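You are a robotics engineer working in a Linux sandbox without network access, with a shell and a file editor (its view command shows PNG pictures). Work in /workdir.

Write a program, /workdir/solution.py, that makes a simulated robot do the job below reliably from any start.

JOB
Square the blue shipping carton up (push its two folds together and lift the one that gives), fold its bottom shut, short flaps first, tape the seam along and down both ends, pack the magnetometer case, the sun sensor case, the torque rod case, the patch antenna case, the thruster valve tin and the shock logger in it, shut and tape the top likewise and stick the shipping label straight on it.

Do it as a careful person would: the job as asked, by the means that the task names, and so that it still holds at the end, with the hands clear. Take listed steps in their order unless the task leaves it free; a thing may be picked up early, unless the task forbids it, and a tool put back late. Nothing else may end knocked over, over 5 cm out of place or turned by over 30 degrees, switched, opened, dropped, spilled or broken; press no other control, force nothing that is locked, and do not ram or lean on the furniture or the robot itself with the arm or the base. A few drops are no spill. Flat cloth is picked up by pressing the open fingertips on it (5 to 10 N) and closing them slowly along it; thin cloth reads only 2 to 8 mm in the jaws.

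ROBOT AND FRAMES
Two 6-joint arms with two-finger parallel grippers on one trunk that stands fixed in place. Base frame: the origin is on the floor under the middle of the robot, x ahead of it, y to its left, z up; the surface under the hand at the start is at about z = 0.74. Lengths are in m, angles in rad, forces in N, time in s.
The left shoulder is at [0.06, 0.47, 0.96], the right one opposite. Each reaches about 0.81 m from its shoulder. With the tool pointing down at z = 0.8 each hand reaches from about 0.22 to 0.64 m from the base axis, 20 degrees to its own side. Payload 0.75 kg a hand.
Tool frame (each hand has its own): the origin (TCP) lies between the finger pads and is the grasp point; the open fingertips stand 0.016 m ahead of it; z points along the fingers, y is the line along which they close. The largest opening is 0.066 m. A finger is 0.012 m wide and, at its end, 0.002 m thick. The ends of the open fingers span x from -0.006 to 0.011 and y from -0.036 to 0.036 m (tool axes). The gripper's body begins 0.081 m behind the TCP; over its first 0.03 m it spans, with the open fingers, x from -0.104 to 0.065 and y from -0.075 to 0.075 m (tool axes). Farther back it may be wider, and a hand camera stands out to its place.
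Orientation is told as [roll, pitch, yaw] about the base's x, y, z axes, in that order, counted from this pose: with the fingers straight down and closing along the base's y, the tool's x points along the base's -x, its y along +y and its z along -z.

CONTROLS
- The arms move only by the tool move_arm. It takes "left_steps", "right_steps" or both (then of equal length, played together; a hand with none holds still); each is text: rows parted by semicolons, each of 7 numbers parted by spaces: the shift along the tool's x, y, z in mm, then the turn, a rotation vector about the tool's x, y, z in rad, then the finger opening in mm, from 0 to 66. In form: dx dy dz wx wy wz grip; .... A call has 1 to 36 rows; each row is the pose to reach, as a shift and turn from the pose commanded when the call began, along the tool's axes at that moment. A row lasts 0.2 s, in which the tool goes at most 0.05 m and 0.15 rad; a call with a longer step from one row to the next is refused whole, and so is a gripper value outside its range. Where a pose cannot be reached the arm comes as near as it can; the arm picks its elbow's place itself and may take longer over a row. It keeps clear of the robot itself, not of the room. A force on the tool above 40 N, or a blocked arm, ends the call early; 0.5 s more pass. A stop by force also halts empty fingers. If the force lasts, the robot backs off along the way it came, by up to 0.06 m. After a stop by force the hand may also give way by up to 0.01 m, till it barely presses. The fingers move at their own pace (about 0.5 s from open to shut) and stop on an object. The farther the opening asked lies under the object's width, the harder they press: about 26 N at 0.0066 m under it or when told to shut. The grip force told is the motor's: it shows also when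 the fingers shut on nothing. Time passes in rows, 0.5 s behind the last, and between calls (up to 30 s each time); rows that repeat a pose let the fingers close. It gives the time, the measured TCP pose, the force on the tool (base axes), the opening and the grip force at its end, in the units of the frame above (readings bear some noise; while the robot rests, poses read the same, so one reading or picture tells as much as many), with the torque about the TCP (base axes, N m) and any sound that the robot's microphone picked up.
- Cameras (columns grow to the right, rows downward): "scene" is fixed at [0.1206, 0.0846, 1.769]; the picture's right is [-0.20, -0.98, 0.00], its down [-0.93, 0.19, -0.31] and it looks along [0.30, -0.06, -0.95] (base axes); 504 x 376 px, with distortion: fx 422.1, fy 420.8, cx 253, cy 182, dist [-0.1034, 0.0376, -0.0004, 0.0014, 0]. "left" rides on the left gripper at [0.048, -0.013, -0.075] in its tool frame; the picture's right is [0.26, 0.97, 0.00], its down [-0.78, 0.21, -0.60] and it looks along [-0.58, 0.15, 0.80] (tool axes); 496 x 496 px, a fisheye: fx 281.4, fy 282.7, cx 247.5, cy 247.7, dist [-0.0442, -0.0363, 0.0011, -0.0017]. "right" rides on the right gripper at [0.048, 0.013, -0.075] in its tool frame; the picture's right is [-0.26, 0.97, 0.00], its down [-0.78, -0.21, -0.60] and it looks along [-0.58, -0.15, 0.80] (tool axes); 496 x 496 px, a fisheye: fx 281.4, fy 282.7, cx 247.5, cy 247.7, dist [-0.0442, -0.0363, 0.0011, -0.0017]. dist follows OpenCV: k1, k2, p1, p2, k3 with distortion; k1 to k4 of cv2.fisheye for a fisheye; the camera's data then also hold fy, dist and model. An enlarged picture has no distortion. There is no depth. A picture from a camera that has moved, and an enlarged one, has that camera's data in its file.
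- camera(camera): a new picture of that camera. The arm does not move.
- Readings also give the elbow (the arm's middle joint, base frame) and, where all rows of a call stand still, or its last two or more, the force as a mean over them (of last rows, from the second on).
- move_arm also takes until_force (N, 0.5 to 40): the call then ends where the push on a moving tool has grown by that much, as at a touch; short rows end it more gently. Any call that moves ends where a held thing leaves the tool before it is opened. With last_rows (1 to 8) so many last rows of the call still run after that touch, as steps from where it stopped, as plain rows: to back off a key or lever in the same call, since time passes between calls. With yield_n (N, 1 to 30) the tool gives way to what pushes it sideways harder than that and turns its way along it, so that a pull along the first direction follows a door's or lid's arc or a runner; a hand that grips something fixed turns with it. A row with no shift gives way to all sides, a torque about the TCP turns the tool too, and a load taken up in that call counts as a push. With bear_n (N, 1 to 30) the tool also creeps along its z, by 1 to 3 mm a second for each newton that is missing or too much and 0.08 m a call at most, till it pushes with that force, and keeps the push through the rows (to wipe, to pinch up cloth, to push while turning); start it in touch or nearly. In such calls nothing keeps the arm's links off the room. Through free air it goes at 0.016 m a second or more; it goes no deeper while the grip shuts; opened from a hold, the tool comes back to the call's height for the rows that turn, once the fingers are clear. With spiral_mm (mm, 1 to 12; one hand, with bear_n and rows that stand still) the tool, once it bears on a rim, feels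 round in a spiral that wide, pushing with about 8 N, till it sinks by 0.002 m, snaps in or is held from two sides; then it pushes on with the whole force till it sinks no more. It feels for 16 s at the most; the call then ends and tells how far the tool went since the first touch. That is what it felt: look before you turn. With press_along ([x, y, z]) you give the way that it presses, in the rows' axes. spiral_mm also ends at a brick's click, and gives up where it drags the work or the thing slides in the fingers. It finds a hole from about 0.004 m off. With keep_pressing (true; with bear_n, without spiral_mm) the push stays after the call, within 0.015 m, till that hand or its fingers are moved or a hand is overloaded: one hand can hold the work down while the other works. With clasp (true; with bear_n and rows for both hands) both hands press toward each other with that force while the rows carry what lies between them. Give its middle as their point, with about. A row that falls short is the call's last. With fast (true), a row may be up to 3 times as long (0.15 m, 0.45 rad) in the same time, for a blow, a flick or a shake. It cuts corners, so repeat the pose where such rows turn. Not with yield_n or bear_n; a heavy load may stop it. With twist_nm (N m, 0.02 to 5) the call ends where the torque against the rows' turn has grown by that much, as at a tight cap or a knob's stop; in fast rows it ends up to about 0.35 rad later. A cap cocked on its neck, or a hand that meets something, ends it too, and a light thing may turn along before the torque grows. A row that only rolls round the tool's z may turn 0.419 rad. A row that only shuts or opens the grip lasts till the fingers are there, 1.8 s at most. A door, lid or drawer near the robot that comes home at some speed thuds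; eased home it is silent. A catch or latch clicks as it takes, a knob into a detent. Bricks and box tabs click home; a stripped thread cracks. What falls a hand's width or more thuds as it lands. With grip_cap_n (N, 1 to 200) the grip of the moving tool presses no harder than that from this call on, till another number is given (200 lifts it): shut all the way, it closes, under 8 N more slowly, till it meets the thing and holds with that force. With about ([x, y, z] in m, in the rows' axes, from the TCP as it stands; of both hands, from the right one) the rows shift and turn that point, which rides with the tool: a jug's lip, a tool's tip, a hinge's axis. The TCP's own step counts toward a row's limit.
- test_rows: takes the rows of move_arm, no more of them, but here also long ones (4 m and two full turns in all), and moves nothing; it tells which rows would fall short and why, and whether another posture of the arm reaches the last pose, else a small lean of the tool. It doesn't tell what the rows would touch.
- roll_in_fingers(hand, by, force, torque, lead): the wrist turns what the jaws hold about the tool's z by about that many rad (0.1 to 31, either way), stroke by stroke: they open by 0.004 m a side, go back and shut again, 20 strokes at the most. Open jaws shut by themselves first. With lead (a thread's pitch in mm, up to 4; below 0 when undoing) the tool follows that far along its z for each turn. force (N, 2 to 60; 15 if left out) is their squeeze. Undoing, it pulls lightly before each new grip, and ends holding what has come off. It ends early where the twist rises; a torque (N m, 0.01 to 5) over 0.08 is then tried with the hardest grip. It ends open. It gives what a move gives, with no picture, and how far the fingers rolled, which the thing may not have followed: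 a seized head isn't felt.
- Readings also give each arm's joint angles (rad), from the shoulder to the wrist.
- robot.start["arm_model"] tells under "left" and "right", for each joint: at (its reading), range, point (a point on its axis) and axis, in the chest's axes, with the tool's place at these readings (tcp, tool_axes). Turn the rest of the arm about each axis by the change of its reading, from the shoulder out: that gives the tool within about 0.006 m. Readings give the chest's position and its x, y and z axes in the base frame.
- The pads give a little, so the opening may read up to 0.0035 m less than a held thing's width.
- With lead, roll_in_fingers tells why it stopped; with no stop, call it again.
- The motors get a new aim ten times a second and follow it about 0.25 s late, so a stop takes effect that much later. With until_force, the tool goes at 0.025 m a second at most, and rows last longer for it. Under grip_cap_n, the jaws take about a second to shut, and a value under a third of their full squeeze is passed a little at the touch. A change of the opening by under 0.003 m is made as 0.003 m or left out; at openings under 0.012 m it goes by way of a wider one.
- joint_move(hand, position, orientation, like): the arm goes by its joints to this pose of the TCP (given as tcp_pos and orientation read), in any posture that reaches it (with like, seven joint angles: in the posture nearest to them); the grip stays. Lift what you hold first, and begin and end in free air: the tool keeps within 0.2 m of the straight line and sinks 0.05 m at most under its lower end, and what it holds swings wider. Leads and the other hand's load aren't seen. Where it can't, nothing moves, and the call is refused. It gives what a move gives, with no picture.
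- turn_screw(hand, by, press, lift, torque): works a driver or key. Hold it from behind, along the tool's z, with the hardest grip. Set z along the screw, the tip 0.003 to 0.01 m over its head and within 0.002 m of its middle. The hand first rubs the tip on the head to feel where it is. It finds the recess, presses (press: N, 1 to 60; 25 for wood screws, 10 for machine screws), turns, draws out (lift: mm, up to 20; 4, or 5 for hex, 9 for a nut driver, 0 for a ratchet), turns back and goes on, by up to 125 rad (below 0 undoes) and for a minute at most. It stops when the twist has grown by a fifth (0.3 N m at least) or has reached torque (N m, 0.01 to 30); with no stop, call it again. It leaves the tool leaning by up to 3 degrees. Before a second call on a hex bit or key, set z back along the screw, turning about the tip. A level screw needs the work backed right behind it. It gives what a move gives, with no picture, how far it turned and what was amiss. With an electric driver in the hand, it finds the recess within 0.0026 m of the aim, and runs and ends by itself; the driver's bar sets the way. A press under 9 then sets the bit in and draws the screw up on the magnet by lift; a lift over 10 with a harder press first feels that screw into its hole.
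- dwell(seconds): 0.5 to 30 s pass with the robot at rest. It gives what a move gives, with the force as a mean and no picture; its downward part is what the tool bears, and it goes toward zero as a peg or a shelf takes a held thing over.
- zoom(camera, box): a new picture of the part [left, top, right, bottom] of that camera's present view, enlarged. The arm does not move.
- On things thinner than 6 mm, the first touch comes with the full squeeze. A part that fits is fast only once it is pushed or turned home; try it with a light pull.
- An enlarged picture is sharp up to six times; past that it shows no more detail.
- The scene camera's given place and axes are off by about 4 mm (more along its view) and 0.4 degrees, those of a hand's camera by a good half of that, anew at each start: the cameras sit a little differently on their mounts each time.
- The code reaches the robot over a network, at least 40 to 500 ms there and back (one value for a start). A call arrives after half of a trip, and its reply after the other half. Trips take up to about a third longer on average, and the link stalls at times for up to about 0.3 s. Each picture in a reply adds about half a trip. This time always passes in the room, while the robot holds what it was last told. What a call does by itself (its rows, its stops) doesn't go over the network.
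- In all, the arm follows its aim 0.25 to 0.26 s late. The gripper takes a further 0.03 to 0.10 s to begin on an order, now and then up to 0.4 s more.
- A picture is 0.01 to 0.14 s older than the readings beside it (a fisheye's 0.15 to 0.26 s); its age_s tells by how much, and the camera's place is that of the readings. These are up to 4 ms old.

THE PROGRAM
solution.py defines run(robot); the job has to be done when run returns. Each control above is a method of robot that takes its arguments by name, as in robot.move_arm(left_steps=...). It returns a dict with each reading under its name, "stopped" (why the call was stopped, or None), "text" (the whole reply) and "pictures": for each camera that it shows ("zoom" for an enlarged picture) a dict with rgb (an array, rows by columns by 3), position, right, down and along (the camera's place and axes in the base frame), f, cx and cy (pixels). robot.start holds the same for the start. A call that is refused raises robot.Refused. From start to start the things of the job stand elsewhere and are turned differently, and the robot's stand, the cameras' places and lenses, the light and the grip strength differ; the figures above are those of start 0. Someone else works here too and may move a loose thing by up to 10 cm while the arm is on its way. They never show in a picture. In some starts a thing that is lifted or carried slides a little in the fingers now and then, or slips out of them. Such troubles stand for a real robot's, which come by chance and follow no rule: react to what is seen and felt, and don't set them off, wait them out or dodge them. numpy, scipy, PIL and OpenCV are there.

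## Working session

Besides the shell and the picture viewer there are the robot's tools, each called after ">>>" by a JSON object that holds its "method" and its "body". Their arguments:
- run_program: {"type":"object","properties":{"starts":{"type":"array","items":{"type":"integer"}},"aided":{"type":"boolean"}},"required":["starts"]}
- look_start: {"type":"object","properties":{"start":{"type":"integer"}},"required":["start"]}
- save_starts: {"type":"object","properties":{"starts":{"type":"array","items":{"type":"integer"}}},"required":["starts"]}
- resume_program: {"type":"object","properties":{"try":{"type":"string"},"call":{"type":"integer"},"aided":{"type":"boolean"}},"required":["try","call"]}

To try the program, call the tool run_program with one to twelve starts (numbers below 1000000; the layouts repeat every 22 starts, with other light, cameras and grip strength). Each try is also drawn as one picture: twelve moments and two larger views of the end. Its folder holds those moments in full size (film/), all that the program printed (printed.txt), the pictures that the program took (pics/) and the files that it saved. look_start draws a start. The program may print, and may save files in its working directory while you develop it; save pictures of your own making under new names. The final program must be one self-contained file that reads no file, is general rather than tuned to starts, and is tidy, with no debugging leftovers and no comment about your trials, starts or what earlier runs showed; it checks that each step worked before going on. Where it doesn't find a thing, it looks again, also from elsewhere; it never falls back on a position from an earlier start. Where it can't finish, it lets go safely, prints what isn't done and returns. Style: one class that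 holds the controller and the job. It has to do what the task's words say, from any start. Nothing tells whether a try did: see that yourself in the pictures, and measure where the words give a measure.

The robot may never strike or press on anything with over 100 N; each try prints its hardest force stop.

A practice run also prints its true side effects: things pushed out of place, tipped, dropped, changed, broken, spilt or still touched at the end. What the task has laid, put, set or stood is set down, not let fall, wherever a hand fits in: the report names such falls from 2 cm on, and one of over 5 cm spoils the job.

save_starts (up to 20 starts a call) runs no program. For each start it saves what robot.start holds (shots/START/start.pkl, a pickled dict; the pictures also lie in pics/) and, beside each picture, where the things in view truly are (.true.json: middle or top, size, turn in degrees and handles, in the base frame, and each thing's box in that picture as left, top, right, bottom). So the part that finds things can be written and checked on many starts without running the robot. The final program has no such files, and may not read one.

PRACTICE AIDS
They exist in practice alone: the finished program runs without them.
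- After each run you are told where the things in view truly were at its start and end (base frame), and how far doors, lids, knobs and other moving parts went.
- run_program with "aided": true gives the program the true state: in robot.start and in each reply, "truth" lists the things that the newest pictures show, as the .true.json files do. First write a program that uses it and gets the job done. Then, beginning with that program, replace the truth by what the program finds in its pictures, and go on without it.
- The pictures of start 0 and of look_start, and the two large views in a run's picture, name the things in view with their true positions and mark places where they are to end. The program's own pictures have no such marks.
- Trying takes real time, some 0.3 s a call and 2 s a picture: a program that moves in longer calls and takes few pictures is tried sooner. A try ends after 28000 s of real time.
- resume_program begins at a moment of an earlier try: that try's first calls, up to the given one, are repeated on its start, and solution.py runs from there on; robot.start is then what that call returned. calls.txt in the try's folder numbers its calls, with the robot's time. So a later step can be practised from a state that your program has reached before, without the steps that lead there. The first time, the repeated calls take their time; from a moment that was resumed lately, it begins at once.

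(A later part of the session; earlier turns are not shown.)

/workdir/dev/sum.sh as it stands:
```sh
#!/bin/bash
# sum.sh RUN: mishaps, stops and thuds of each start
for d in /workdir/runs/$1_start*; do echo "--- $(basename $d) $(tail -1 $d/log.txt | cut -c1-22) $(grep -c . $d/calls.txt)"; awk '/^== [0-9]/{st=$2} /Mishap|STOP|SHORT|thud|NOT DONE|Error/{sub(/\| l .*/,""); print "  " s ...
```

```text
truly, at the end (base frame, m): blue shipping carton middle [0.44, 0.038, 0.792], turned -89.0 degrees; magnetometer case middle [0.393, -0.038, 0.761], turned -95.0 degrees; blue shipping carton inside top [0.353, 0.036, 0.748], turned -89.0 degrees; sun sensor case middle [0.395, 0.041, 0.758], turned 91.0 degrees; torque rod case middle [0.326, -0.024, 0.761], turned 95.0 degrees; patch antenna case middle [0.398, 0.114, 0.758], turned 92.0 degrees; thruster valve tin middle [0.316, 0.05, 0.759], turned 14.0 degrees; shock logger middle [0.645, 0.184, 0.75], turned 105.0 degrees; shipping label middle [0.647, -0.507, 0.815], turned -89.0 degrees; red tape gun middle [0.416, -0.592, 0.769], turned 8.0 degrees
truly, parts that move: blue shipping carton back wall turns from 90 (shut) to 0 (open) degrees: 178 at the start, 45 to 178 on the way, 88.2 at the end; blue shipping carton back top flap turns from 90 (shut) to 0 (open) degrees: 0 at the start, -0.9 to 1.7 on the way, 1.3 at the end; blue shipping carton back bottom flap turns from 90 (shut) to 0 (open) degrees: 0 at the start, 0 to 90.3 on the way, 90 at the end; blue shipping carton front top flap turns from 90 (shut) to 0 (open) degrees: 0 at the start, -0.2 to 3.6 on the way, -0.2 at the end; blue shipping carton left wall turns from 90 (shut) to 0 (open) degrees: 2 at the start, 2 to 122 on the way, 91.8 at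 the end; blue shipping carton front bottom flap turns from 90 (shut) to 0 (open) degrees: 0 at the start, -0.2 to 90.3 on the way, 90 at the end; blue shipping carton left top flap turns from 90 (shut) to 0 (open) degrees: 0 at the start, 0 to 0 on the way, 0 at the end; blue shipping carton left bottom flap turns from 90 (shut) to 0 (open) degrees: 0 at the start, 0 to 149.8 on the way, 89.8 at the end
NOT DONE pack the shock logger

start 105: the program ran to its end; ended at 1511 s after 617 calls; force stops 0; side effects: none; picture: runs/113_start105/film.png
truly, at the start (base frame, m): magnetometer case middle [0.482, 0.399, 0.754], turned 148.0 degrees; blue shipping carton inside top [0.457, -0.075, 0.828], turned -78.0 degrees; sun sensor case middle [0.303, 0.098, 0.753], turned -88.0 degrees; torque rod case middle [0.501, 0.192, 0.754], turned 58.0 degrees; patch antenna case middle [0.373, 0.236, 0.751], turned 124.0 degrees; thruster valve tin middle [0.568, 0.302, 0.756], turned -62.0 degrees; shock logger middle [0.382, 0.395, 0.75], turned -60.0 degrees; shipping label middle [0.682, -0.434, 0.815], turned -72.0 degrees; blue shipping carton front bottom flap middle [0.409, -0.086, 0.742], turned to 0.0 degrees (shut 90.0, open 0.0); blue shipping carton left bottom flap middle [0.406, -0.05, 0.749], turned to 0.0 degrees (shut 90.0, open 0.0); blue shipping carton back bottom flap middle [0.445, -0.252, 0.752], turned to 0.0 degrees (shut 90.0, open 0.0); blue shipping carton left wall middle [0.494, -0.032, 0.749], turned to 2.0 degrees (shut 90.0, open 0.0); blue shipping carton back wall middle [0.536, -0.232, 0.752], turned to 178.0 degrees (shut 90.0, open 0.0); blue shipping carton left top flap middle [0.582, -0.013, 0.749],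 turned to 0.0 degrees (shut 90.0, open 0.0); blue shipping carton front top flap middle [0.593, -0.046, 0.742], turned to 0.0 degrees (shut 90.0, open 0.0); blue shipping carton back top flap middle [0.628, -0.213, 0.752], turned to 0.0 degrees (shut 90.0, open 0.0)
truly, at the end (base frame, m): blue shipping carton middle [0.393, -0.029, 0.792], turned -31.0 degrees; blue shipping carton inside top [0.348, -0.103, 0.748], turned -31.0 degrees; sun sensor case middle [0.362, -0.064, 0.758], turned 148.0 degrees; torque rod case middle [0.383, -0.161, 0.761], turned 154.0 degrees; patch antenna case middle [0.299, -0.025, 0.758], turned -29.0 degrees; thruster valve tin middle [0.316, -0.126, 0.761], turned -13.0 degrees; shock logger middle [0.259, -0.082, 0.757], turned 143.0 degrees; shipping label middle [0.331, -0.136, 0.845], turned 57.0 degrees; red tape gun middle [0.448, -0.493, 0.769], turned 34.0 degrees
truly, parts that move: blue shipping carton front bottom flap turns from 90 (shut) to 0 (open) degrees: 0 at the start, -0.1 to 90.4 on the way, 90 at the end; blue shipping carton left bottom flap turns from 90 (shut) to 0 (open) degrees: 0 at the start, 0 to 151.4 on the way, 89.7 at the end; blue shipping carton back bottom flap turns from 90 (shut) to 0 (open) degrees: 0 at the start, -0.6 to 90.4 on the way, 90 at the end; blue shipping carton left wall turns from 90 (shut) to 0 (open) degrees: 2 at the start, 2 to 92.1 on the way, 90.9 at the end; blue shipping carton back wall turns from 90 (shut) to 0 (open) degrees: 178 at the start, 45 to 178 on the way, 89.1 at the end; blue shipping carton left top flap turns from 90 (shut) to 0 (open) degrees: 0 at the start, 0 to 143.6 on the way, 89.9 at the end; blue shipping carton front top flap turns from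 90 (shut) to 0 (open) degrees: 0 at the start, -0.3 to 90.3 on the way, 90.2 at the end; blue shipping carton back top flap turns from 90 (shut) to 0 (open) degrees: 0 at the start, -0.8 to 90.3 on the way, 89.9 at the end

start 106: the program ran to its end; ended at 1860 s after 603 calls; force stops 0; side effects: none; picture: runs/113_start106/film.png
truly, at the start (base frame, m): blue shipping carton middle [0.393, -0.013, 0.742], turned -91.0 degrees; magnetometer case middle [0.471, 0.161, 0.754], turned -173.0 degrees; blue shipping carton inside top [0.349, -0.012, 0.828], turned -91.0 degrees; sun sensor case middle [0.506, 0.271, 0.753], turned 82.0 degrees; torque rod case middle [0.605, 0.142, 0.754], turned 38.0 degrees; patch antenna case middle [0.33, 0.392, 0.751], turned -32.0 degrees; thruster valve tin middle [0.616, 0.33, 0.756], turned -165.0 degrees; shock logger middle [0.383, 0.209, 0.75], turned -49.0 degrees; shipping label middle [0.769, -0.404, 0.815], turned -67.0 degrees; blue shipping carton front bottom flap middle [0.299, -0.011, 0.742], turned to 0.0 degrees (shut 90.0, open 0.0); blue shipping carton left bottom flap middle [0.304, 0.025, 0.749], turned to 0.0 degrees (shut 90.0, open 0.0); blue shipping carton back bottom flap middle [0.295, -0.18, 0.752], turned to 0.0 degrees (shut 90.0, open 0.0); blue shipping carton left wall middle [0.394, 0.022, 0.749], turned to 2.0 degrees (shut 90.0, open 0.0); blue shipping carton back wall middle [0.389, -0.182, 0.752], turned to 178.0 degrees (shut 90.0, open 0.0); blue shipping carton left top flap middle [0.484, 0.02, 0.749], turned to 0.0 degrees (shut 90.0, open 0.0); blue shipping carton front top flap middle [0.487, -0.015, 0.742], turned to 0.0 degrees (shut 90.0,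 open 0.0)
truly, at the end (base frame, m): blue shipping carton middle [0.325, -0.149, 0.876], turned -21.0 degrees; magnetometer case middle [0.472, 0.397, 0.754], turned 170.0 degrees; blue shipping carton inside top [0.355, -0.068, 0.921], turned -21.0 degrees; sun sensor case middle [0.506, 0.271, 0.753], turned 82.0 degrees; torque rod case middle [0.605, 0.142, 0.754], turned 38.0 degrees; patch antenna case middle [0.33, 0.392, 0.751], turned -32.0 degrees; thruster valve tin middle [0.616, 0.33, 0.756], turned -165.0 degrees; shock logger middle [0.383, 0.209, 0.75], turned -49.0 degrees; shipping label middle [0.769, -0.404, 0.815], turned -67.0 degrees
truly, parts that move: blue shipping carton front bottom flap turns from 90 (shut) to 0 (open) degrees: 0 at the start, -0.4 to 90.3 on the way, 90.3 at the end; blue shipping carton left bottom flap turns from 90 (shut) to 0 (open) degrees: 0 at the start, 0 to 148.7 on the way, 90.1 at the end; blue shipping carton back bottom flap turns from 90 (shut) to 0 (open) degrees: 0 at the start, 0 to 90.3 on the way, 90.3 at the end; blue shipping carton left wall turns from 90 (shut) to 0 (open) degrees: 2 at the start, 2 to 92.1 on the way, 91.7 at the end; blue shipping carton back wall turns from 90 (shut) to 0 (open) degrees: 178 at the start, 45 to 178 on the way, 88.3 at the end; blue shipping carton left top flap turns from 90 (shut) to 0 (open) degrees: 0 at the start, 0 to 0 on the way, -0 at the end; blue shipping carton front top flap turns from 90 (shut) to 0 (open) degrees: 0 at the start, -0.6 to 5.4 on the way, 2.1 at the end; blue shipping carton back top flap turns from 90 (shut) to 0 (open) degrees: 0 at the start, -1.7 to 2 on the way, 1 at the end
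NOT DONE shut and tape its bottom

start 107: the program ran to its end; ended at 1425 s after 570 calls; force stops 0; side effects: none; picture: runs/113_start107/film.png
truly, at the start (base frame, m): blue shipping carton middle [0.42, 0.055, 0.742], turned -90.0 degrees; magnetometer case middle [0.599, 0.328, 0.754], turned -18.0 degrees; blue shipping carton inside top [0.375, 0.055, 0.828], turned -90.0 degrees; sun sensor case middle [0.32, 0.26, 0.753], turned -2.0 degrees; torque rod case middle [0.616, 0.216, 0.754], turned -130.0 degrees; patch antenna case middle [0.436, 0.402, 0.751], turned 171.0 degrees; thruster valve tin middle [0.58, 0.42, 0.756], turned 147.0 degrees; shock logger middle [0.416, 0.295, 0.75], turned 76.0 degrees; shipping label middle [0.685, -0.35, 0.815], turned -90.0 degrees; blue shipping carton back bottom flap middle [0.326, -0.115, 0.752], turned to 0.0 degrees (shut 90.0, open 0.0); blue shipping carton front bottom flap middle [0.326, 0.055, 0.742], turned to 0.0 degrees (shut 90.0, open 0.0); blue shipping carton back wall middle [0.42, -0.115, 0.752], turned to 178.0 degrees (shut 90.0, open 0.0); blue shipping carton left bottom flap middle [0.33, 0.09, 0.749], turned to 0.0 degrees (shut 90.0, open 0.0); blue shipping carton left wall middle [0.42, 0.09, 0.749], turned to 2.0 degrees (shut 90.0, open 0.0); blue shipping carton back top flap middle [0.514, -0.115, 0.752], turned to 0.0 degrees (shut 90.0, open 0.0); blue shipping carton front top flap middle [0.514, 0.055, 0.742], turned to 0.0 degrees (shut 90.0, open 0.0)
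truly, at the end (base frame, m): blue shipping carton middle [0.393, -0.028, 0.792], turned -32.0 degrees; magnetometer case middle [0.426, -0.109, 0.761], turned 144.0 degrees; blue shipping carton inside top [0.346, -0.101, 0.748], turned -32.0 degrees; sun sensor case middle [0.36, -0.063, 0.758], turned -32.0 degrees; torque rod case middle [0.378, -0.164, 0.761], turned -31.0 degrees; patch antenna case middle [0.294, -0.023, 0.758], turned 63.0 degrees; thruster valve tin middle [0.314, -0.125, 0.761], turned -159.0 degrees; shock logger middle [0.259, -0.083, 0.757], turned -30.0 degrees; shipping label middle [0.323, -0.132, 0.845], turned 58.0 degrees
truly, parts that move: blue shipping carton back bottom flap turns from 90 (shut) to 0 (open) degrees: 0 at the start, 0 to 90.3 on the way, 90 at the end; blue shipping carton front bottom flap turns from 90 (shut) to 0 (open) degrees: 0 at the start, -0.1 to 90.3 on the way, 90 at the end; blue shipping carton back wall turns from 90 (shut) to 0 (open) degrees: 178 at the start, 45 to 178 on the way, 89.2 at the end; blue shipping carton left bottom flap turns from 90 (shut) to 0 (open) degrees: 0 at the start, 0 to 150.7 on the way, 89.7 at the end; blue shipping carton left wall turns from 90 (shut) to 0 (open) degrees: 2 at the start, 2 to 92.1 on the way, 90.8 at the end; blue shipping carton back top flap turns from 90 (shut) to 0 (open) degrees: 0 at the start, -0.8 to 90.3 on the way, 90 at the end; blue shipping carton front top flap turns from 90 (shut) to 0 (open) degrees: 0 at the start, 0 to 90.3 on the way, 90.2 at the end; blue shipping carton left top flap turns from 90 (shut) to 0 (open) degrees: 0 at the start, 0 to 143.6 on the way, 89.9 at the end

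start 110: the program ran to its end; ended at 1425 s after 571 calls; force stops 1, the hardest at 44 N; side effects: none; picture: runs/113_start110/film.png
truly, at the start (base frame, m): blue shipping carton middle [0.391, -0.018, 0.742], turned -96.0 degrees; magnetometer case middle [0.532, 0.235, 0.754], turned -41.0 degrees; blue shipping carton inside top [0.346, -0.013, 0.828], turned -96.0 degrees; sun sensor case middle [0.585, 0.082, 0.753], turned 87.0 degrees; torque rod case middle [0.401, 0.359, 0.754], turned -23.0 degrees; patch antenna case middle [0.442, 0.158, 0.751], turned 100.0 degrees; thruster valve tin middle [0.303, 0.316, 0.756], turned 8.0 degrees; shock logger middle [0.333, 0.212, 0.75], turned 44.0 degrees; shipping label middle [0.658, -0.362, 0.815], turned -92.0 degrees; blue shipping carton back wall middle [0.374, -0.187, 0.752], turned to 178.0 degrees (shut 90.0, open 0.0); blue shipping carton back bottom flap middle [0.28, -0.177, 0.752], turned to 0.0 degrees (shut 90.0, open 0.0); blue shipping carton front bottom flap middle [0.297, -0.008, 0.742], turned to 0.0 degrees (shut 90.0, open 0.0); blue shipping carton left wall middle [0.394, 0.017, 0.749], turned to 2.0 degrees (shut 90.0, open 0.0); blue shipping carton left bottom flap middle [0.305, 0.026, 0.749], turned to 0.0 degrees (shut 90.0, open 0.0); blue shipping carton back top flap middle [0.467, -0.196, 0.752], turned to 0.0 degrees (shut 90.0, open 0.0); blue shipping carton front top flap middle [0.484, -0.027, 0.742], turned to 0.0 degrees (shut 90.0, open 0.0)
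truly, at the end (base frame, m): blue shipping carton middle [0.39, -0.031, 0.792], turned -32.0 degrees; magnetometer case middle [0.427, -0.115, 0.761], turned 144.0 degrees; blue shipping carton inside top [0.345, -0.105, 0.748], turned -32.0 degrees; torque rod case middle [0.381, -0.165, 0.761], turned 151.0 degrees; patch antenna case middle [0.298, -0.031, 0.758], turned 154.0 degrees; thruster valve tin middle [0.313, -0.128, 0.761], turned 63.0 degrees; shock logger middle [0.261, -0.089, 0.757], turned -30.0 degrees; shipping label middle [0.31, -0.147, 0.845], turned 64.0 degrees
truly, parts that move: blue shipping carton back wall turns from 90 (shut) to 0 (open) degrees: 178 at the start, 45 to 178 on the way, 88.8 at the end; blue shipping carton back bottom flap turns from 90 (shut) to 0 (open) degrees: 0 at the start, -0.2 to 90.3 on the way, 90 at the end; blue shipping carton front bottom flap turns from 90 (shut) to 0 (open) degrees: 0 at the start, 0 to 90.3 on the way, 90 at the end; blue shipping carton left wall turns from 90 (shut) to 0 (open) degrees: 2 at the start, 2 to 92.1 on the way, 91.2 at the end; blue shipping carton left bottom flap turns from 90 (shut) to 0 (open) degrees: 0 at the start, 0 to 151.2 on the way, 89.7 at the end; blue shipping carton back top flap turns from 90 (shut) to 0 (open) degrees: 0 at the start, -1.2 to 90.3 on the way, 90 at the end; blue shipping carton front top flap turns from 90 (shut) to 0 (open) degrees: 0 at the start, -1 to 90.3 on the way, 90.2 at the end; blue shipping carton left top flap turns from 90 (shut) to 0 (open) degrees: 0 at the start, 0 to 143.6 on the way, 89.9 at the end

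start 118: the program ran to its end; ended at 1484 s after 596 calls; force stops 0; side effects: none; picture: runs/113_start118/film.png
truly, at the start (base frame, m): blue shipping carton middle [0.396, -0.042, 0.742], turned -89.0 degrees; magnetometer case middle [0.553, 0.166, 0.754], turned 115.0 degrees; blue shipping carton inside top [0.351, -0.043, 0.828], turned -89.0 degrees; sun sensor case middle [0.293, 0.323, 0.753], turned 84.0 degrees; torque rod case middle [0.381, 0.162, 0.754], turned 129.0 degrees; patch antenna case middle [0.48, 0.294, 0.751], turned 128.0 degrees; thruster valve tin middle [0.368, 0.384, 0.756], turned -117.0 degrees; shock logger middle [0.284, 0.19, 0.75], turned 113.0 degrees; shipping label middle [0.678, -0.421, 0.815], turned -109.0 degrees; blue shipping carton left bottom flap middle [0.305, -0.008, 0.749], turned to 0.0 degrees (shut 90.0, open 0.0); blue shipping carton front bottom flap middle [0.302, -0.043, 0.742], turned to 0.0 degrees (shut 90.0, open 0.0); blue shipping carton left wall middle [0.395, -0.007, 0.749], turned to 2.0 degrees (shut 90.0, open 0.0); blue shipping carton back bottom flap middle [0.304, -0.213, 0.752], turned to 0.0 degrees (shut 90.0, open 0.0); blue shipping carton back wall middle [0.398, -0.212, 0.752], turned to 178.0 degrees (shut 90.0, open 0.0); blue shipping carton left top flap middle [0.485, -0.006, 0.749], turned to 0.0 degrees (shut 90.0, open 0.0); blue shipping carton front top flap middle [0.49, -0.041, 0.742], turned to 0.0 degrees (shut 90.0, open 0.0)
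truly, at the end (base frame, m): blue shipping carton middle [0.399, -0.03, 0.792], turned -30.0 degrees; magnetometer case middle [0.435, -0.108, 0.761], turned 147.0 degrees; blue shipping carton inside top [0.356, -0.106, 0.748], turned -30.0 degrees; sun sensor case middle [0.369, -0.069, 0.758], turned -30.0 degrees; torque rod case middle [0.392, -0.166, 0.761], turned -28.0 degrees; patch antenna case middle [0.305, -0.032, 0.758], turned 66.0 degrees; thruster valve tin middle [0.324, -0.131, 0.761], turned -67.0 degrees; shock logger middle [0.27, -0.091, 0.757], turned 145.0 degrees; shipping label middle [0.332, -0.139, 0.846], turned 59.0 degrees; red tape gun middle [0.387, -0.444, 0.769], turned 23.0 degrees
truly, parts that move: blue shipping carton left bottom flap turns from 90 (shut) to 0 (open) degrees: 0 at the start, 0 to 150.2 on the way, 89.7 at the end; blue shipping carton front bottom flap turns from 90 (shut) to 0 (open) degrees: 0 at the start, -0.5 to 90.3 on the way, 90 at the end; blue shipping carton left wall turns from 90 (shut) to 0 (open) degrees: 2 at the start, 2 to 92.1 on the way, 90.9 at the end; blue shipping carton back bottom flap turns from 90 (shut) to 0 (open) degrees: 0 at the start, -0.2 to 90.4 on the way, 90 at the end; blue shipping carton back wall turns from 90 (shut) to 0 (open) degrees: 178 at the start, 45 to 178 on the way, 89.1 at the end; blue shipping carton left top flap turns from 90 (shut) to 0 (open) degrees: 0 at the start, 0 to 143.6 on the way, 89.9 at the end; blue shipping carton front top flap turns from 90 (shut) to 0 (open) degrees: 0 at the start, 0 to 90.3 on the way, 90.2 at the end; blue shipping carton back top flap turns from 90 (shut) to 0 (open) degrees: 0 at the start, -1.1 to 90.3 on the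 way, 90 at the end
```

```bash
cd /workdir/runs; /workdir/dev/sum.sh 113 2>/dev/null | cut -c1-260; cat /workdir/src/50_square.py
```

```text
--- 113_start100 [556] t=1560 end | l [ 556
--- 113_start101 [647] t=1795 end | l [ 647
--- 113_start102 [598] t=1468 end | l [ 598
  11: Mishap: the patch antenna case isn't between the fingers.
--- 113_start103 [619] t=1592 end | l [ 619
  7: SHORT 338 ["right hand out of reach, approached as far as the arm can: row 17 (row 17: the arm can't take that pose from this posture; short by 0.038 m and 0.105 rad)"]
--- 113_start104 [650] t=1455 end | l [ 650
  12: Mishap: the thruster valve tin isn't between the fingers.
  12: Mishap: the thruster valve tin isn't where it was set down.
  13: Mishap: the shock logger isn't between the fingers.
  13: Mishap: the shock logger isn't between the fingers.
  13: Mishap: the shock logger isn't between the fingers.
  13: Mishap: the shock logger isn't between the fingers.
  13: NOT DONE pack the shock logger
--- 113_start105 [617] t=1511 end | l [ 617
  11: Mishap: the patch antenna case isn't between the fingers.
--- 113_start106 [603] t=1859 end | l [ 603
  5: Mishap: the tape has a gap.
  5: Mishap: the tape has a gap.
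  5: Mishap: the tape has a gap.
  5: Mishap: there is no clear way for the right hand.
  5: NOT DONE shut and tape its bottom
--- 113_start107 [570] t=1425 end | l [ 570
  11: Mishap: the patch antenna case isn't between the fingers.
--- 113_start110 [571] t=1425 end | l [ 571
  3: [73] t=123 STOP stopped in row 11 (right hand): the force on the tool passed its limit at 44 N (the readings are fro 
--- 113_start118 [596] t=1484 end | l [ 596
  11: Mishap: the patch antenna case isn't between the fingers.
--- 113_start20 [429] t=797 end | l [0 429
  3: [219] t=444 STOP stopped in row 7 (left hand): the force on the tool passed its limit at 44 N (the readings are from  
  3: Mishap: the carton doesn't stay square.
  3:       <290 thud>
  3: Mishap: the carton is nowhere to be seen.
  3: Mishap: the carton is nowhere to be seen.
  3: Mishap: the carton is nowhere to be seen.
  3: NOT DONE square the carton up
--- 113_start21 [156] t=284 end | l [0 156
  3: [94] t=162 STOP stopped in row 2 (right hand): the force on the tool passed its limit at 44 N (the readings are from 
  3:       <118 thud>
  3:       <130 thud, thud>
  3:       <131 thud>
  3:       <145 thud>
  3: Mishap: there is no room to reach the folds.
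  3: Mishap: there is no room to reach the folds.
  3: Mishap: there is no room to reach the folds.
  3: Mishap: there is no room to reach the folds.
  3: NOT DONE square the carton up

    # ------------------------------------------------------------ squaring up

    def shear(self):
        """The angle between the carton's walls: 0 when it is flat."""
        return self.state[PART[FOLDS]][0]

    def lying(self):
        """Of the carton on its side: the middle of the wall on the table, and the way along it to the left."""
        T = self.where(CARTON)
        return vec(*(T[:2, 3] + T[:2, 0] * WIDTH / 2 * math.cos(self.shear())), TABLE), T[:3, 0]

    def sheared(self, degrees, drift=0):
        """The pose and the folds' angles of the carton on its side, opened by so much and pushed to the right."""
        foot, u = self.lying()
        middle = foot + UP * CARD - u * drift + WIDTH / 2 * (UP * math.sin(rad(degrees)) - u * math.cos(rad(degrees)))
        return facing(middle, np.cross(UP, u), x=u), (degrees, 0, 0, 0, 0)

    def see_lying(self):
        """Measure where the carton lies on its side and how far it has opened."""
        self.see_guesses([self.sheared(degrees) for degrees in (math.degrees(self.shear()), 60, 40, 20, 2, 90)], LYING)

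    def square_up(self):
        """Open the flat carton. It gives only to a push at the height of its creases, so a few heights are tried."""
        self.see_lying()
        for heights in ((0, 0), (-0.001, -0.0015), (0.001, 0.0015), (-0.001, 0.0015), (0.001, -0.0015)) * 2:
            if self.shear() < rad(12):
                self.lift_fold(heights)
            if self.shear() > rad(12):
                self.overbend()
            if self.shear() > rad(86):
                return
        raise Failed("the carton doesn't stay square")

    def at_fold(self, hand, angle, out=0.0, up=0.0):
        """A hand at its fold when the carton is sheared to so many degrees.

        The left fingers prop their fold, and in the end push the carton along. Of the right ones the lower is at
        the crease, or, with some depth, behind the wall while the upper is on the top.
        """
        (foot, u), (along, tilt, skew, drift, height, depth) = self.lying(), self.stance[hand]
        foot = foot + np.cross(UP, u) * along - u * np.interp(angle, (64, 80), (0, drift)) + UP * (height + up)
        skewed = rot(UP * rad(np.interp(angle, (50, 80), (skew, skew / 2 * (hand == LEFT))))) @ u
        if hand == LEFT:
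            tip = foot + u * (LENGTH / 2 + 0.004 + out) + UP * np.interp(angle, (54, 64), (0.0025, 0.012))
            return pointing(tip, -skewed, np.interp(angle, (70, 88), (tilt, 44 + abs(skew) / 10)), y=skewed)
        tilt = np.interp(angle, (30, 70, 100, 135), (tilt, 32, 32, 24))
        slant = max(rad(angle), SQUARE - rad(tilt))
        wall = WIDTH * (UP * math.sin(rad(angle)) - u * math.cos(rad(angle)))
        behind = depth * (ASTRIDE * math.sin(rad(tilt)) / math.sin(slant) - CARD)
        tip = foot - u * (LENGTH / 2 + 0.003 + out) + UP * CARD + wall
        tip += behind * (u * math.cos(slant) - UP * math.sin(slant))
        return pointing(tip, skewed, tilt, y=skewed) @ pose((0, ASTRIDE / 2, 0))

    def reach_folds(self, ends, drifts, heights, depth):
        """Bring the hands beside the folds, each held so that it can follow its fold up to an angle."""
        start = math.degrees(self.shear())

        def sweep(hand, choice):
            self.stance[hand] = choice
            end = ends[hand == RIGHT]
            return {hand: [self.at_fold(hand, start, 0.012, 0.05), self.at_fold(hand, start, 0.012)]
                    + [self.at_fold(hand, angle) for angle in np.linspace(start, end, 13)]
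                    + [self.at_fold(hand, end, 0.06, 0.1)]}

        def plan():
            goals = {}
            for hand, height, opening in zip(HANDS, heights, (0, ASTRIDE)):
                choices = [(along, tilt, skew, drift, height, depth)
                           for tilt in (28, 20) for skew in (0, -25, 25, -45, 45)
                           for drift in (drifts if hand == LEFT else self.stance[LEFT][3:4])
                           for along in (0, 0.035, -0.035)]
                self.stance[hand], q = self.easiest("reach the folds", choices, lambda choice: sweep(hand, choice),
                                                    CARTON, "table", opening=opening)
                goals[hand] = q[hand], opening
            return goals

        self.approach(CARTON, plan)
        return math.degrees(self.shear())

    def bend(self, angles, share=1.0, hands=HANDS, speed=0.06, rest=0):
        """Follow the folds through some angles, pushing with a share of the force that this takes."""
        paths, u = {hand: [] for hand in hands}, self.lying()[1]
        for angle in angles:
            inward = np.interp(angle, (12, 26, 60, 80, 88, 105, 135), (19, 15, 8, 8, 18, 16, 10))
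            onward = np.interp(angle, (2, 90, 135), (0, 6.5, 9))
            force = share * rot(np.cross(UP, u) * rad(angle)) @ (u * inward + UP * onward)
            for hand in hands:
                push = force if hand == RIGHT else -u * (force @ u)
                paths[hand].append(self.pressing(hand, self.at_fold(hand, angle), push))
        return self.move(paths, speed, rest)

    def leave_folds(self, degrees, *hands):
        """Draw hands back from the carton, which is then sheared by about so much."""
        u = self.lying()[1]
        self.move({hand: [shifted(self.at(hand), u * (out if hand == LEFT else -out) + UP * up)
                          for out, up in ((0.008, 0.004), (0.05, 0.08))] for hand in hands}, 0.08)
        self.expect_carton(*self.sheared(degrees, self.stance[RIGHT][3]), LYING)
        self.stance[RIGHT] = self.stance[RIGHT][:3] + (0,) + self.stance[RIGHT][4:]
        self.park(*hands)

    def lift_fold(self, heights):
        """Push the two folds together and lift the right one."""
        def span():
            return math.dist(self.at(LEFT)[:3, 3], apply(self.at(RIGHT), (0, -ASTRIDE / 2, 0)))

        start = self.reach_folds((66, 75), [0], heights, 0)
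        self.move({hand: [self.at_fold(hand, start, 0.01, 0.05), self.at_fold(hand, 1, 0.01, 0.003)]
                   for hand in HANDS}, 0.08)
        self.move({hand: self.at_fold(hand, 0, 0.01, -0.006) for hand in HANDS}, 0.012, rest=1)
        for hand in HANDS:
            self.touches_table(hand)
        self.move({hand: [self.at_fold(hand, start, 0.01), self.at_fold(hand, start)] for hand in HANDS}, 0.02)
        gives = self.bend([start], speed=0.03) and span() > LENGTH + WIDTH - 0.015
        if gives:
            before = span()
            gives = self.bend(np.linspace(start, 26, 7)[1:], speed=0.04) and 0.005 < before - span() < 0.024
            if gives and self.bend(range(30, 76, 5), rest=15):
                self.bend((68, 60, 52, 44), 0.2)
            else:
                self.bend(np.linspace(26, start, 5), 0.6)
        self.leave_folds(25 if gives else start, *HANDS)
        self.see_lying()

    def overbend(self):
        """Bend the carton far past square, as it springs back by some 50 degrees."""
        drift = np.clip(self.lying()[0][1] + 0.04, 0.04, 0.11)
        start = self.reach_folds((88, 135), drift + vec(0, 0.04, -0.04), (0, 0), 1) - 2
        self.move({hand: [self.at_fold(hand, start, 0.012, up) for up in (0.05, 0)] for hand in HANDS}, 0.06)
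        if self.bend([start], 0.5) and self.bend(np.linspace(start + 4, 88, 14)):
            self.leave_folds(88, LEFT)
            if self.bend(range(92, 138, 4), 1, [RIGHT], rest=20):
                self.bend(range(132, 95, -6), 0.6, [RIGHT])
                self.bend((92, 86), 0.1, [RIGHT])
            self.leave_folds(90, RIGHT)
        else:
            self.leave_folds(start, *HANDS)
        self.see_lying()
```

View /workdir/runs/113_start21/film.png

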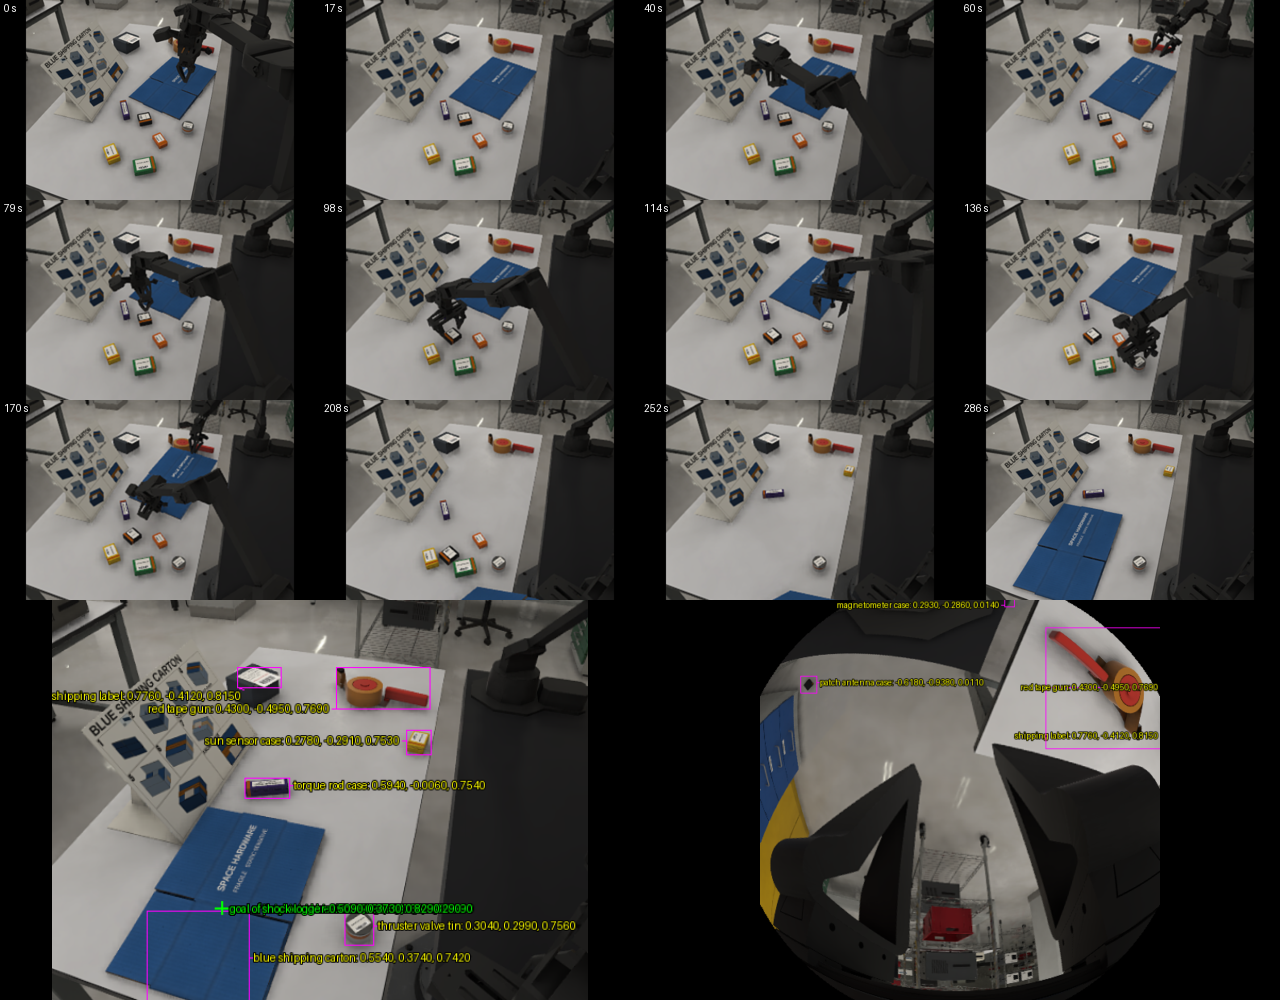

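```bash
cd /workdir/runs; sed -n '/== 3/,$p' 113_start21/log.txt | cut -c1-230 | head -60; grep -n "" 113_start21/calls.txt | sed -n '86,102p' | cut -c1-200; ls 113_start21/*.png | tail -22 | tr '\n' ' '
```

```text
== 3 square the carton up
  [85] fit carton scene 0.97 [ 0.424 -0.145  0.746] 74.0 [ 3. -0.  0.  1.  0.] 
  easiest take the shock logger ['T', 0.036, 0] {'l': (0.82, [-0.5, 0.4, 1.7, -0.2, 1.1, 0.4])}
  easiest reach the folds [0.035, 28, 0, 0, 0, 0] {'l': (0.99, [-0.6, 0.8, 1.3, -0.6, 1.0, -0.0])}
  easiest reach the folds [0, 28, 0, 0, 0, 0] {'r': (0.99, [0.1, 0.2, 2.4, 0.9, 0.6, -0.3])}
  [89] fit carton left 0.97 [ 0.425 -0.151  0.746] 74.0 [ 2. -1. -0.  1.  0.] [-1.2 -0.   0.   3.3 -0.3 -1.5]
  [91] fit carton right 1.00 [ 0.426 -0.149  0.746] 74.1 [ 2. -1. -0.  1.  0.] [ 0.9 -0.7  0.9 -1.9 -1.9  0.3]
[92] t=158 mv | l [0.454 0.069 0.747] e[ 1 -2  1] F[-5  4  2] g0.0/23 | r [ 0.369 -0.345  0.757] e[-2 -1  0] F[0 0 3] g36.0
[93] t=161 mv | l [0.455 0.068 0.742] e[ 2 -3  5] F[-6  6  6] g0.0/24 | r [ 0.371 -0.345  0.75 ] e[ 0 -1  4] F[-21 -12  29] g36.3
[94] t=162 STOP stopped in row 2 (right hand): the force on the tool passed its limit at 44 N (the readings are from | l [0.456 0.067 0.741] e[ 6  6 -1] F[-2  2  5] g0.0/23 | r [ 0.371 -0.345  0.75 ] e[ -2 -11  -9] F[-3 -2  6] g36
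[96] t=164 mv | l [0.456 0.067 0.742] e[ 0 -1  1] F[-3  4  0] g0.0/23 | r [ 0.372 -0.345  0.75 ] e[0 0 0] F[-1  1 -1] g36.0
[97] t=166 mv | l [0.449 0.056 0.746] e[20 24 -6] F[ 5 17  0] g0.0/23 | r [ 0.377 -0.333  0.76 ] e[  1 -13  -5] F[ -5 -17  -4] g38.4/8
[98] t=170 mv | l [0.45  0.06  0.745] e[16 21 -5] F[10 11  5] g0.0/23 | r [ 0.38  -0.323  0.824] e[  3 -15  -4] F[ -4 -18  -2] g38.4/8
[99] t=173 mv | l [0.447 0.057 0.745] e[ 9 14 -3] F[1 9 0] g0.0/24 | r [ 0.373 -0.332  0.76 ] e[-2 -7 -3] F[-2 -8  2] g37.2/4
[100] t=176 mv | l [0.459 0.106 0.824] e[-1  1 -1] F[ 4 -3 -3] g0.0/24 | r [ 0.36  -0.381  0.84 ] e[ 1 -1  0] F[-2  0 -4] g36.0
  [103] fit carton scene 0.00 [ 0.426 -0.149  0.747] 74.1 [2. 0. 0. 0. 0.] 
  [103] fit carton scene 0.00 [ 0.438 -0.108  0.817] 74.1 [60.  0.  0.  0.  0.] 
  [103] fit carton scene 0.00 [ 0.432 -0.13   0.798] 74.1 [40.  0.  0.  0.  0.] 
  [103] fit carton scene 0.00 [ 0.428 -0.144  0.773] 74.1 [20.  0.  0.  0.  0.] 
  [103] fit carton scene 0.00 [ 0.426 -0.149  0.746] 74.1 [2. 0. 0. 0. 0.] 
  [103] fit carton scene 0.02 [ 0.466 -0.058  0.828] 74.2 [94.  0.  0.  0.  0.] 
  [103] fit carton scene 0.00 [ 0.426 -0.149  0.747] 74.1 [2. 0. 0. 0. 0.] 
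  [103] fit carton scene 0.00 [ 0.438 -0.108  0.817] 74.1 [60.  0.  0.  0.  0.] 
  [103] fit carton scene 0.00 [ 0.432 -0.13   0.798] 74.1 [40.  0.  0.  0.  0.] 
  [103] fit carton scene 0.00 [ 0.428 -0.144  0.773] 74.1 [20.  0.  0.  0.  0.] 
  [103] fit carton scene 0.00 [ 0.426 -0.149  0.746] 74.1 [2. 0. 0. 0. 0.] 
  [103] fit carton scene 0.00 [ 0.45  -0.068  0.828] 74.1 [90.  0.  0.  0.  0.] 
  [104] fit carton scene 0.00 [ 0.45  -0.068  0.828] 74.1 [2. 0. 0. 0. 0.] 
      <118 thud>
  [121] fit carton left 0.05 [ 0.408 -0.036  0.828] 72.5 [ 1.  0.  0. -0.  0.] [-1.2  0.1 -0.1  3.3 -0.5 -1.5]
      <130 thud, thud>
      <131 thud>
  [134] fit carton left 0.02 [0.405 0.12  0.829] 64.0 [ 2. -0.  0.  0.  0.] [-1.2  0.2 -0.   3.4 -0.4 -1.5]
  [144] fit carton left 0.06 [ 0.579 -0.047  0.829] 74.6 [13. -0.  0.  0.  0.] [-1.2  0.2  0.   3.4 -0.3 -1.5]
      <145 thud>
  [152] fit carton scene 0.63 [0.553 0.332 0.828] 92.2 [1. 0. 0. 0. 0.] 
Mishap: there is no room to reach the folds.
  [154] fit carton scene 0.99 [0.554 0.294 0.745] 91.9 [2. 0. 0. 0. 0.] 
Mishap: there is no room to reach the folds.
  [155] fit carton scene 1.00 [0.554 0.293 0.746] 91.9 [2. 0. 0. 0. 0.] 
Mishap: there is no room to reach the folds.
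  [156] fit carton scene 1.01 [0.554 0.293 0.746] 91.9 [2. 0. 0. 0. 0.] 
Mishap: there is no room to reach the folds.
 truth None 
checkpoint s3 call 156
NOT DONE square the carton up
 truth None 
[156] t=284 end | l [0.15  0.611 1.043] e[-1  0  0] F[1 3 2] g14.9 | r [ 0.149 -0.611  1.043] e[-2  0  0] F[ 1 -1  0] g36.0
86:86 149.0 s move_arm
87:87 152.3 s move_arm
88:88 153.5 s dwell
89:89 153.6 s zoom
90:90 155.1 s dwell
91:91 155.2 s zoom
92:92 158.0 s move_arm
93:93 160.8 s move_arm
94:94 161.8 s move_arm
95:95 162.7 s joint_move
96:96 163.5 s joint_move
97:97 165.9 s move_arm
98:98 169.6 s move_arm
99:99 172.8 s move_arm
100:100 176.3 s move_arm
101:101 182.0 s move_arm
102:102 185.1 s move_arm
113_start21/f0045_thruster.png 113_start21/f0045_torque.png 113_start21/f0046_torque.png 113_start21/f0049_patch.png 113_start21/f0065_patch.png 113_start21/f0068_thruster.png 113_start21/f0084_thruster.png 113_start21/f0085_carton.png 113_start21/f0089_carton.png 113_start21/f0091_carton.png 113_start21/f0103_carton.png 113_start21/f0104_carton.png 113_start21/f0121_carton.png 113_start21/f0134_carton.png 113_start21/f0144_carton.png 113_start21/f0152_carton.png 113_start21/f0154_carton.png 113_start21/f0155_carton.png 113_start21/f0156_carton.png 113_start21/film.png 113_start21/k0062_carton.png 113_start21/k0081_carton.png 
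```

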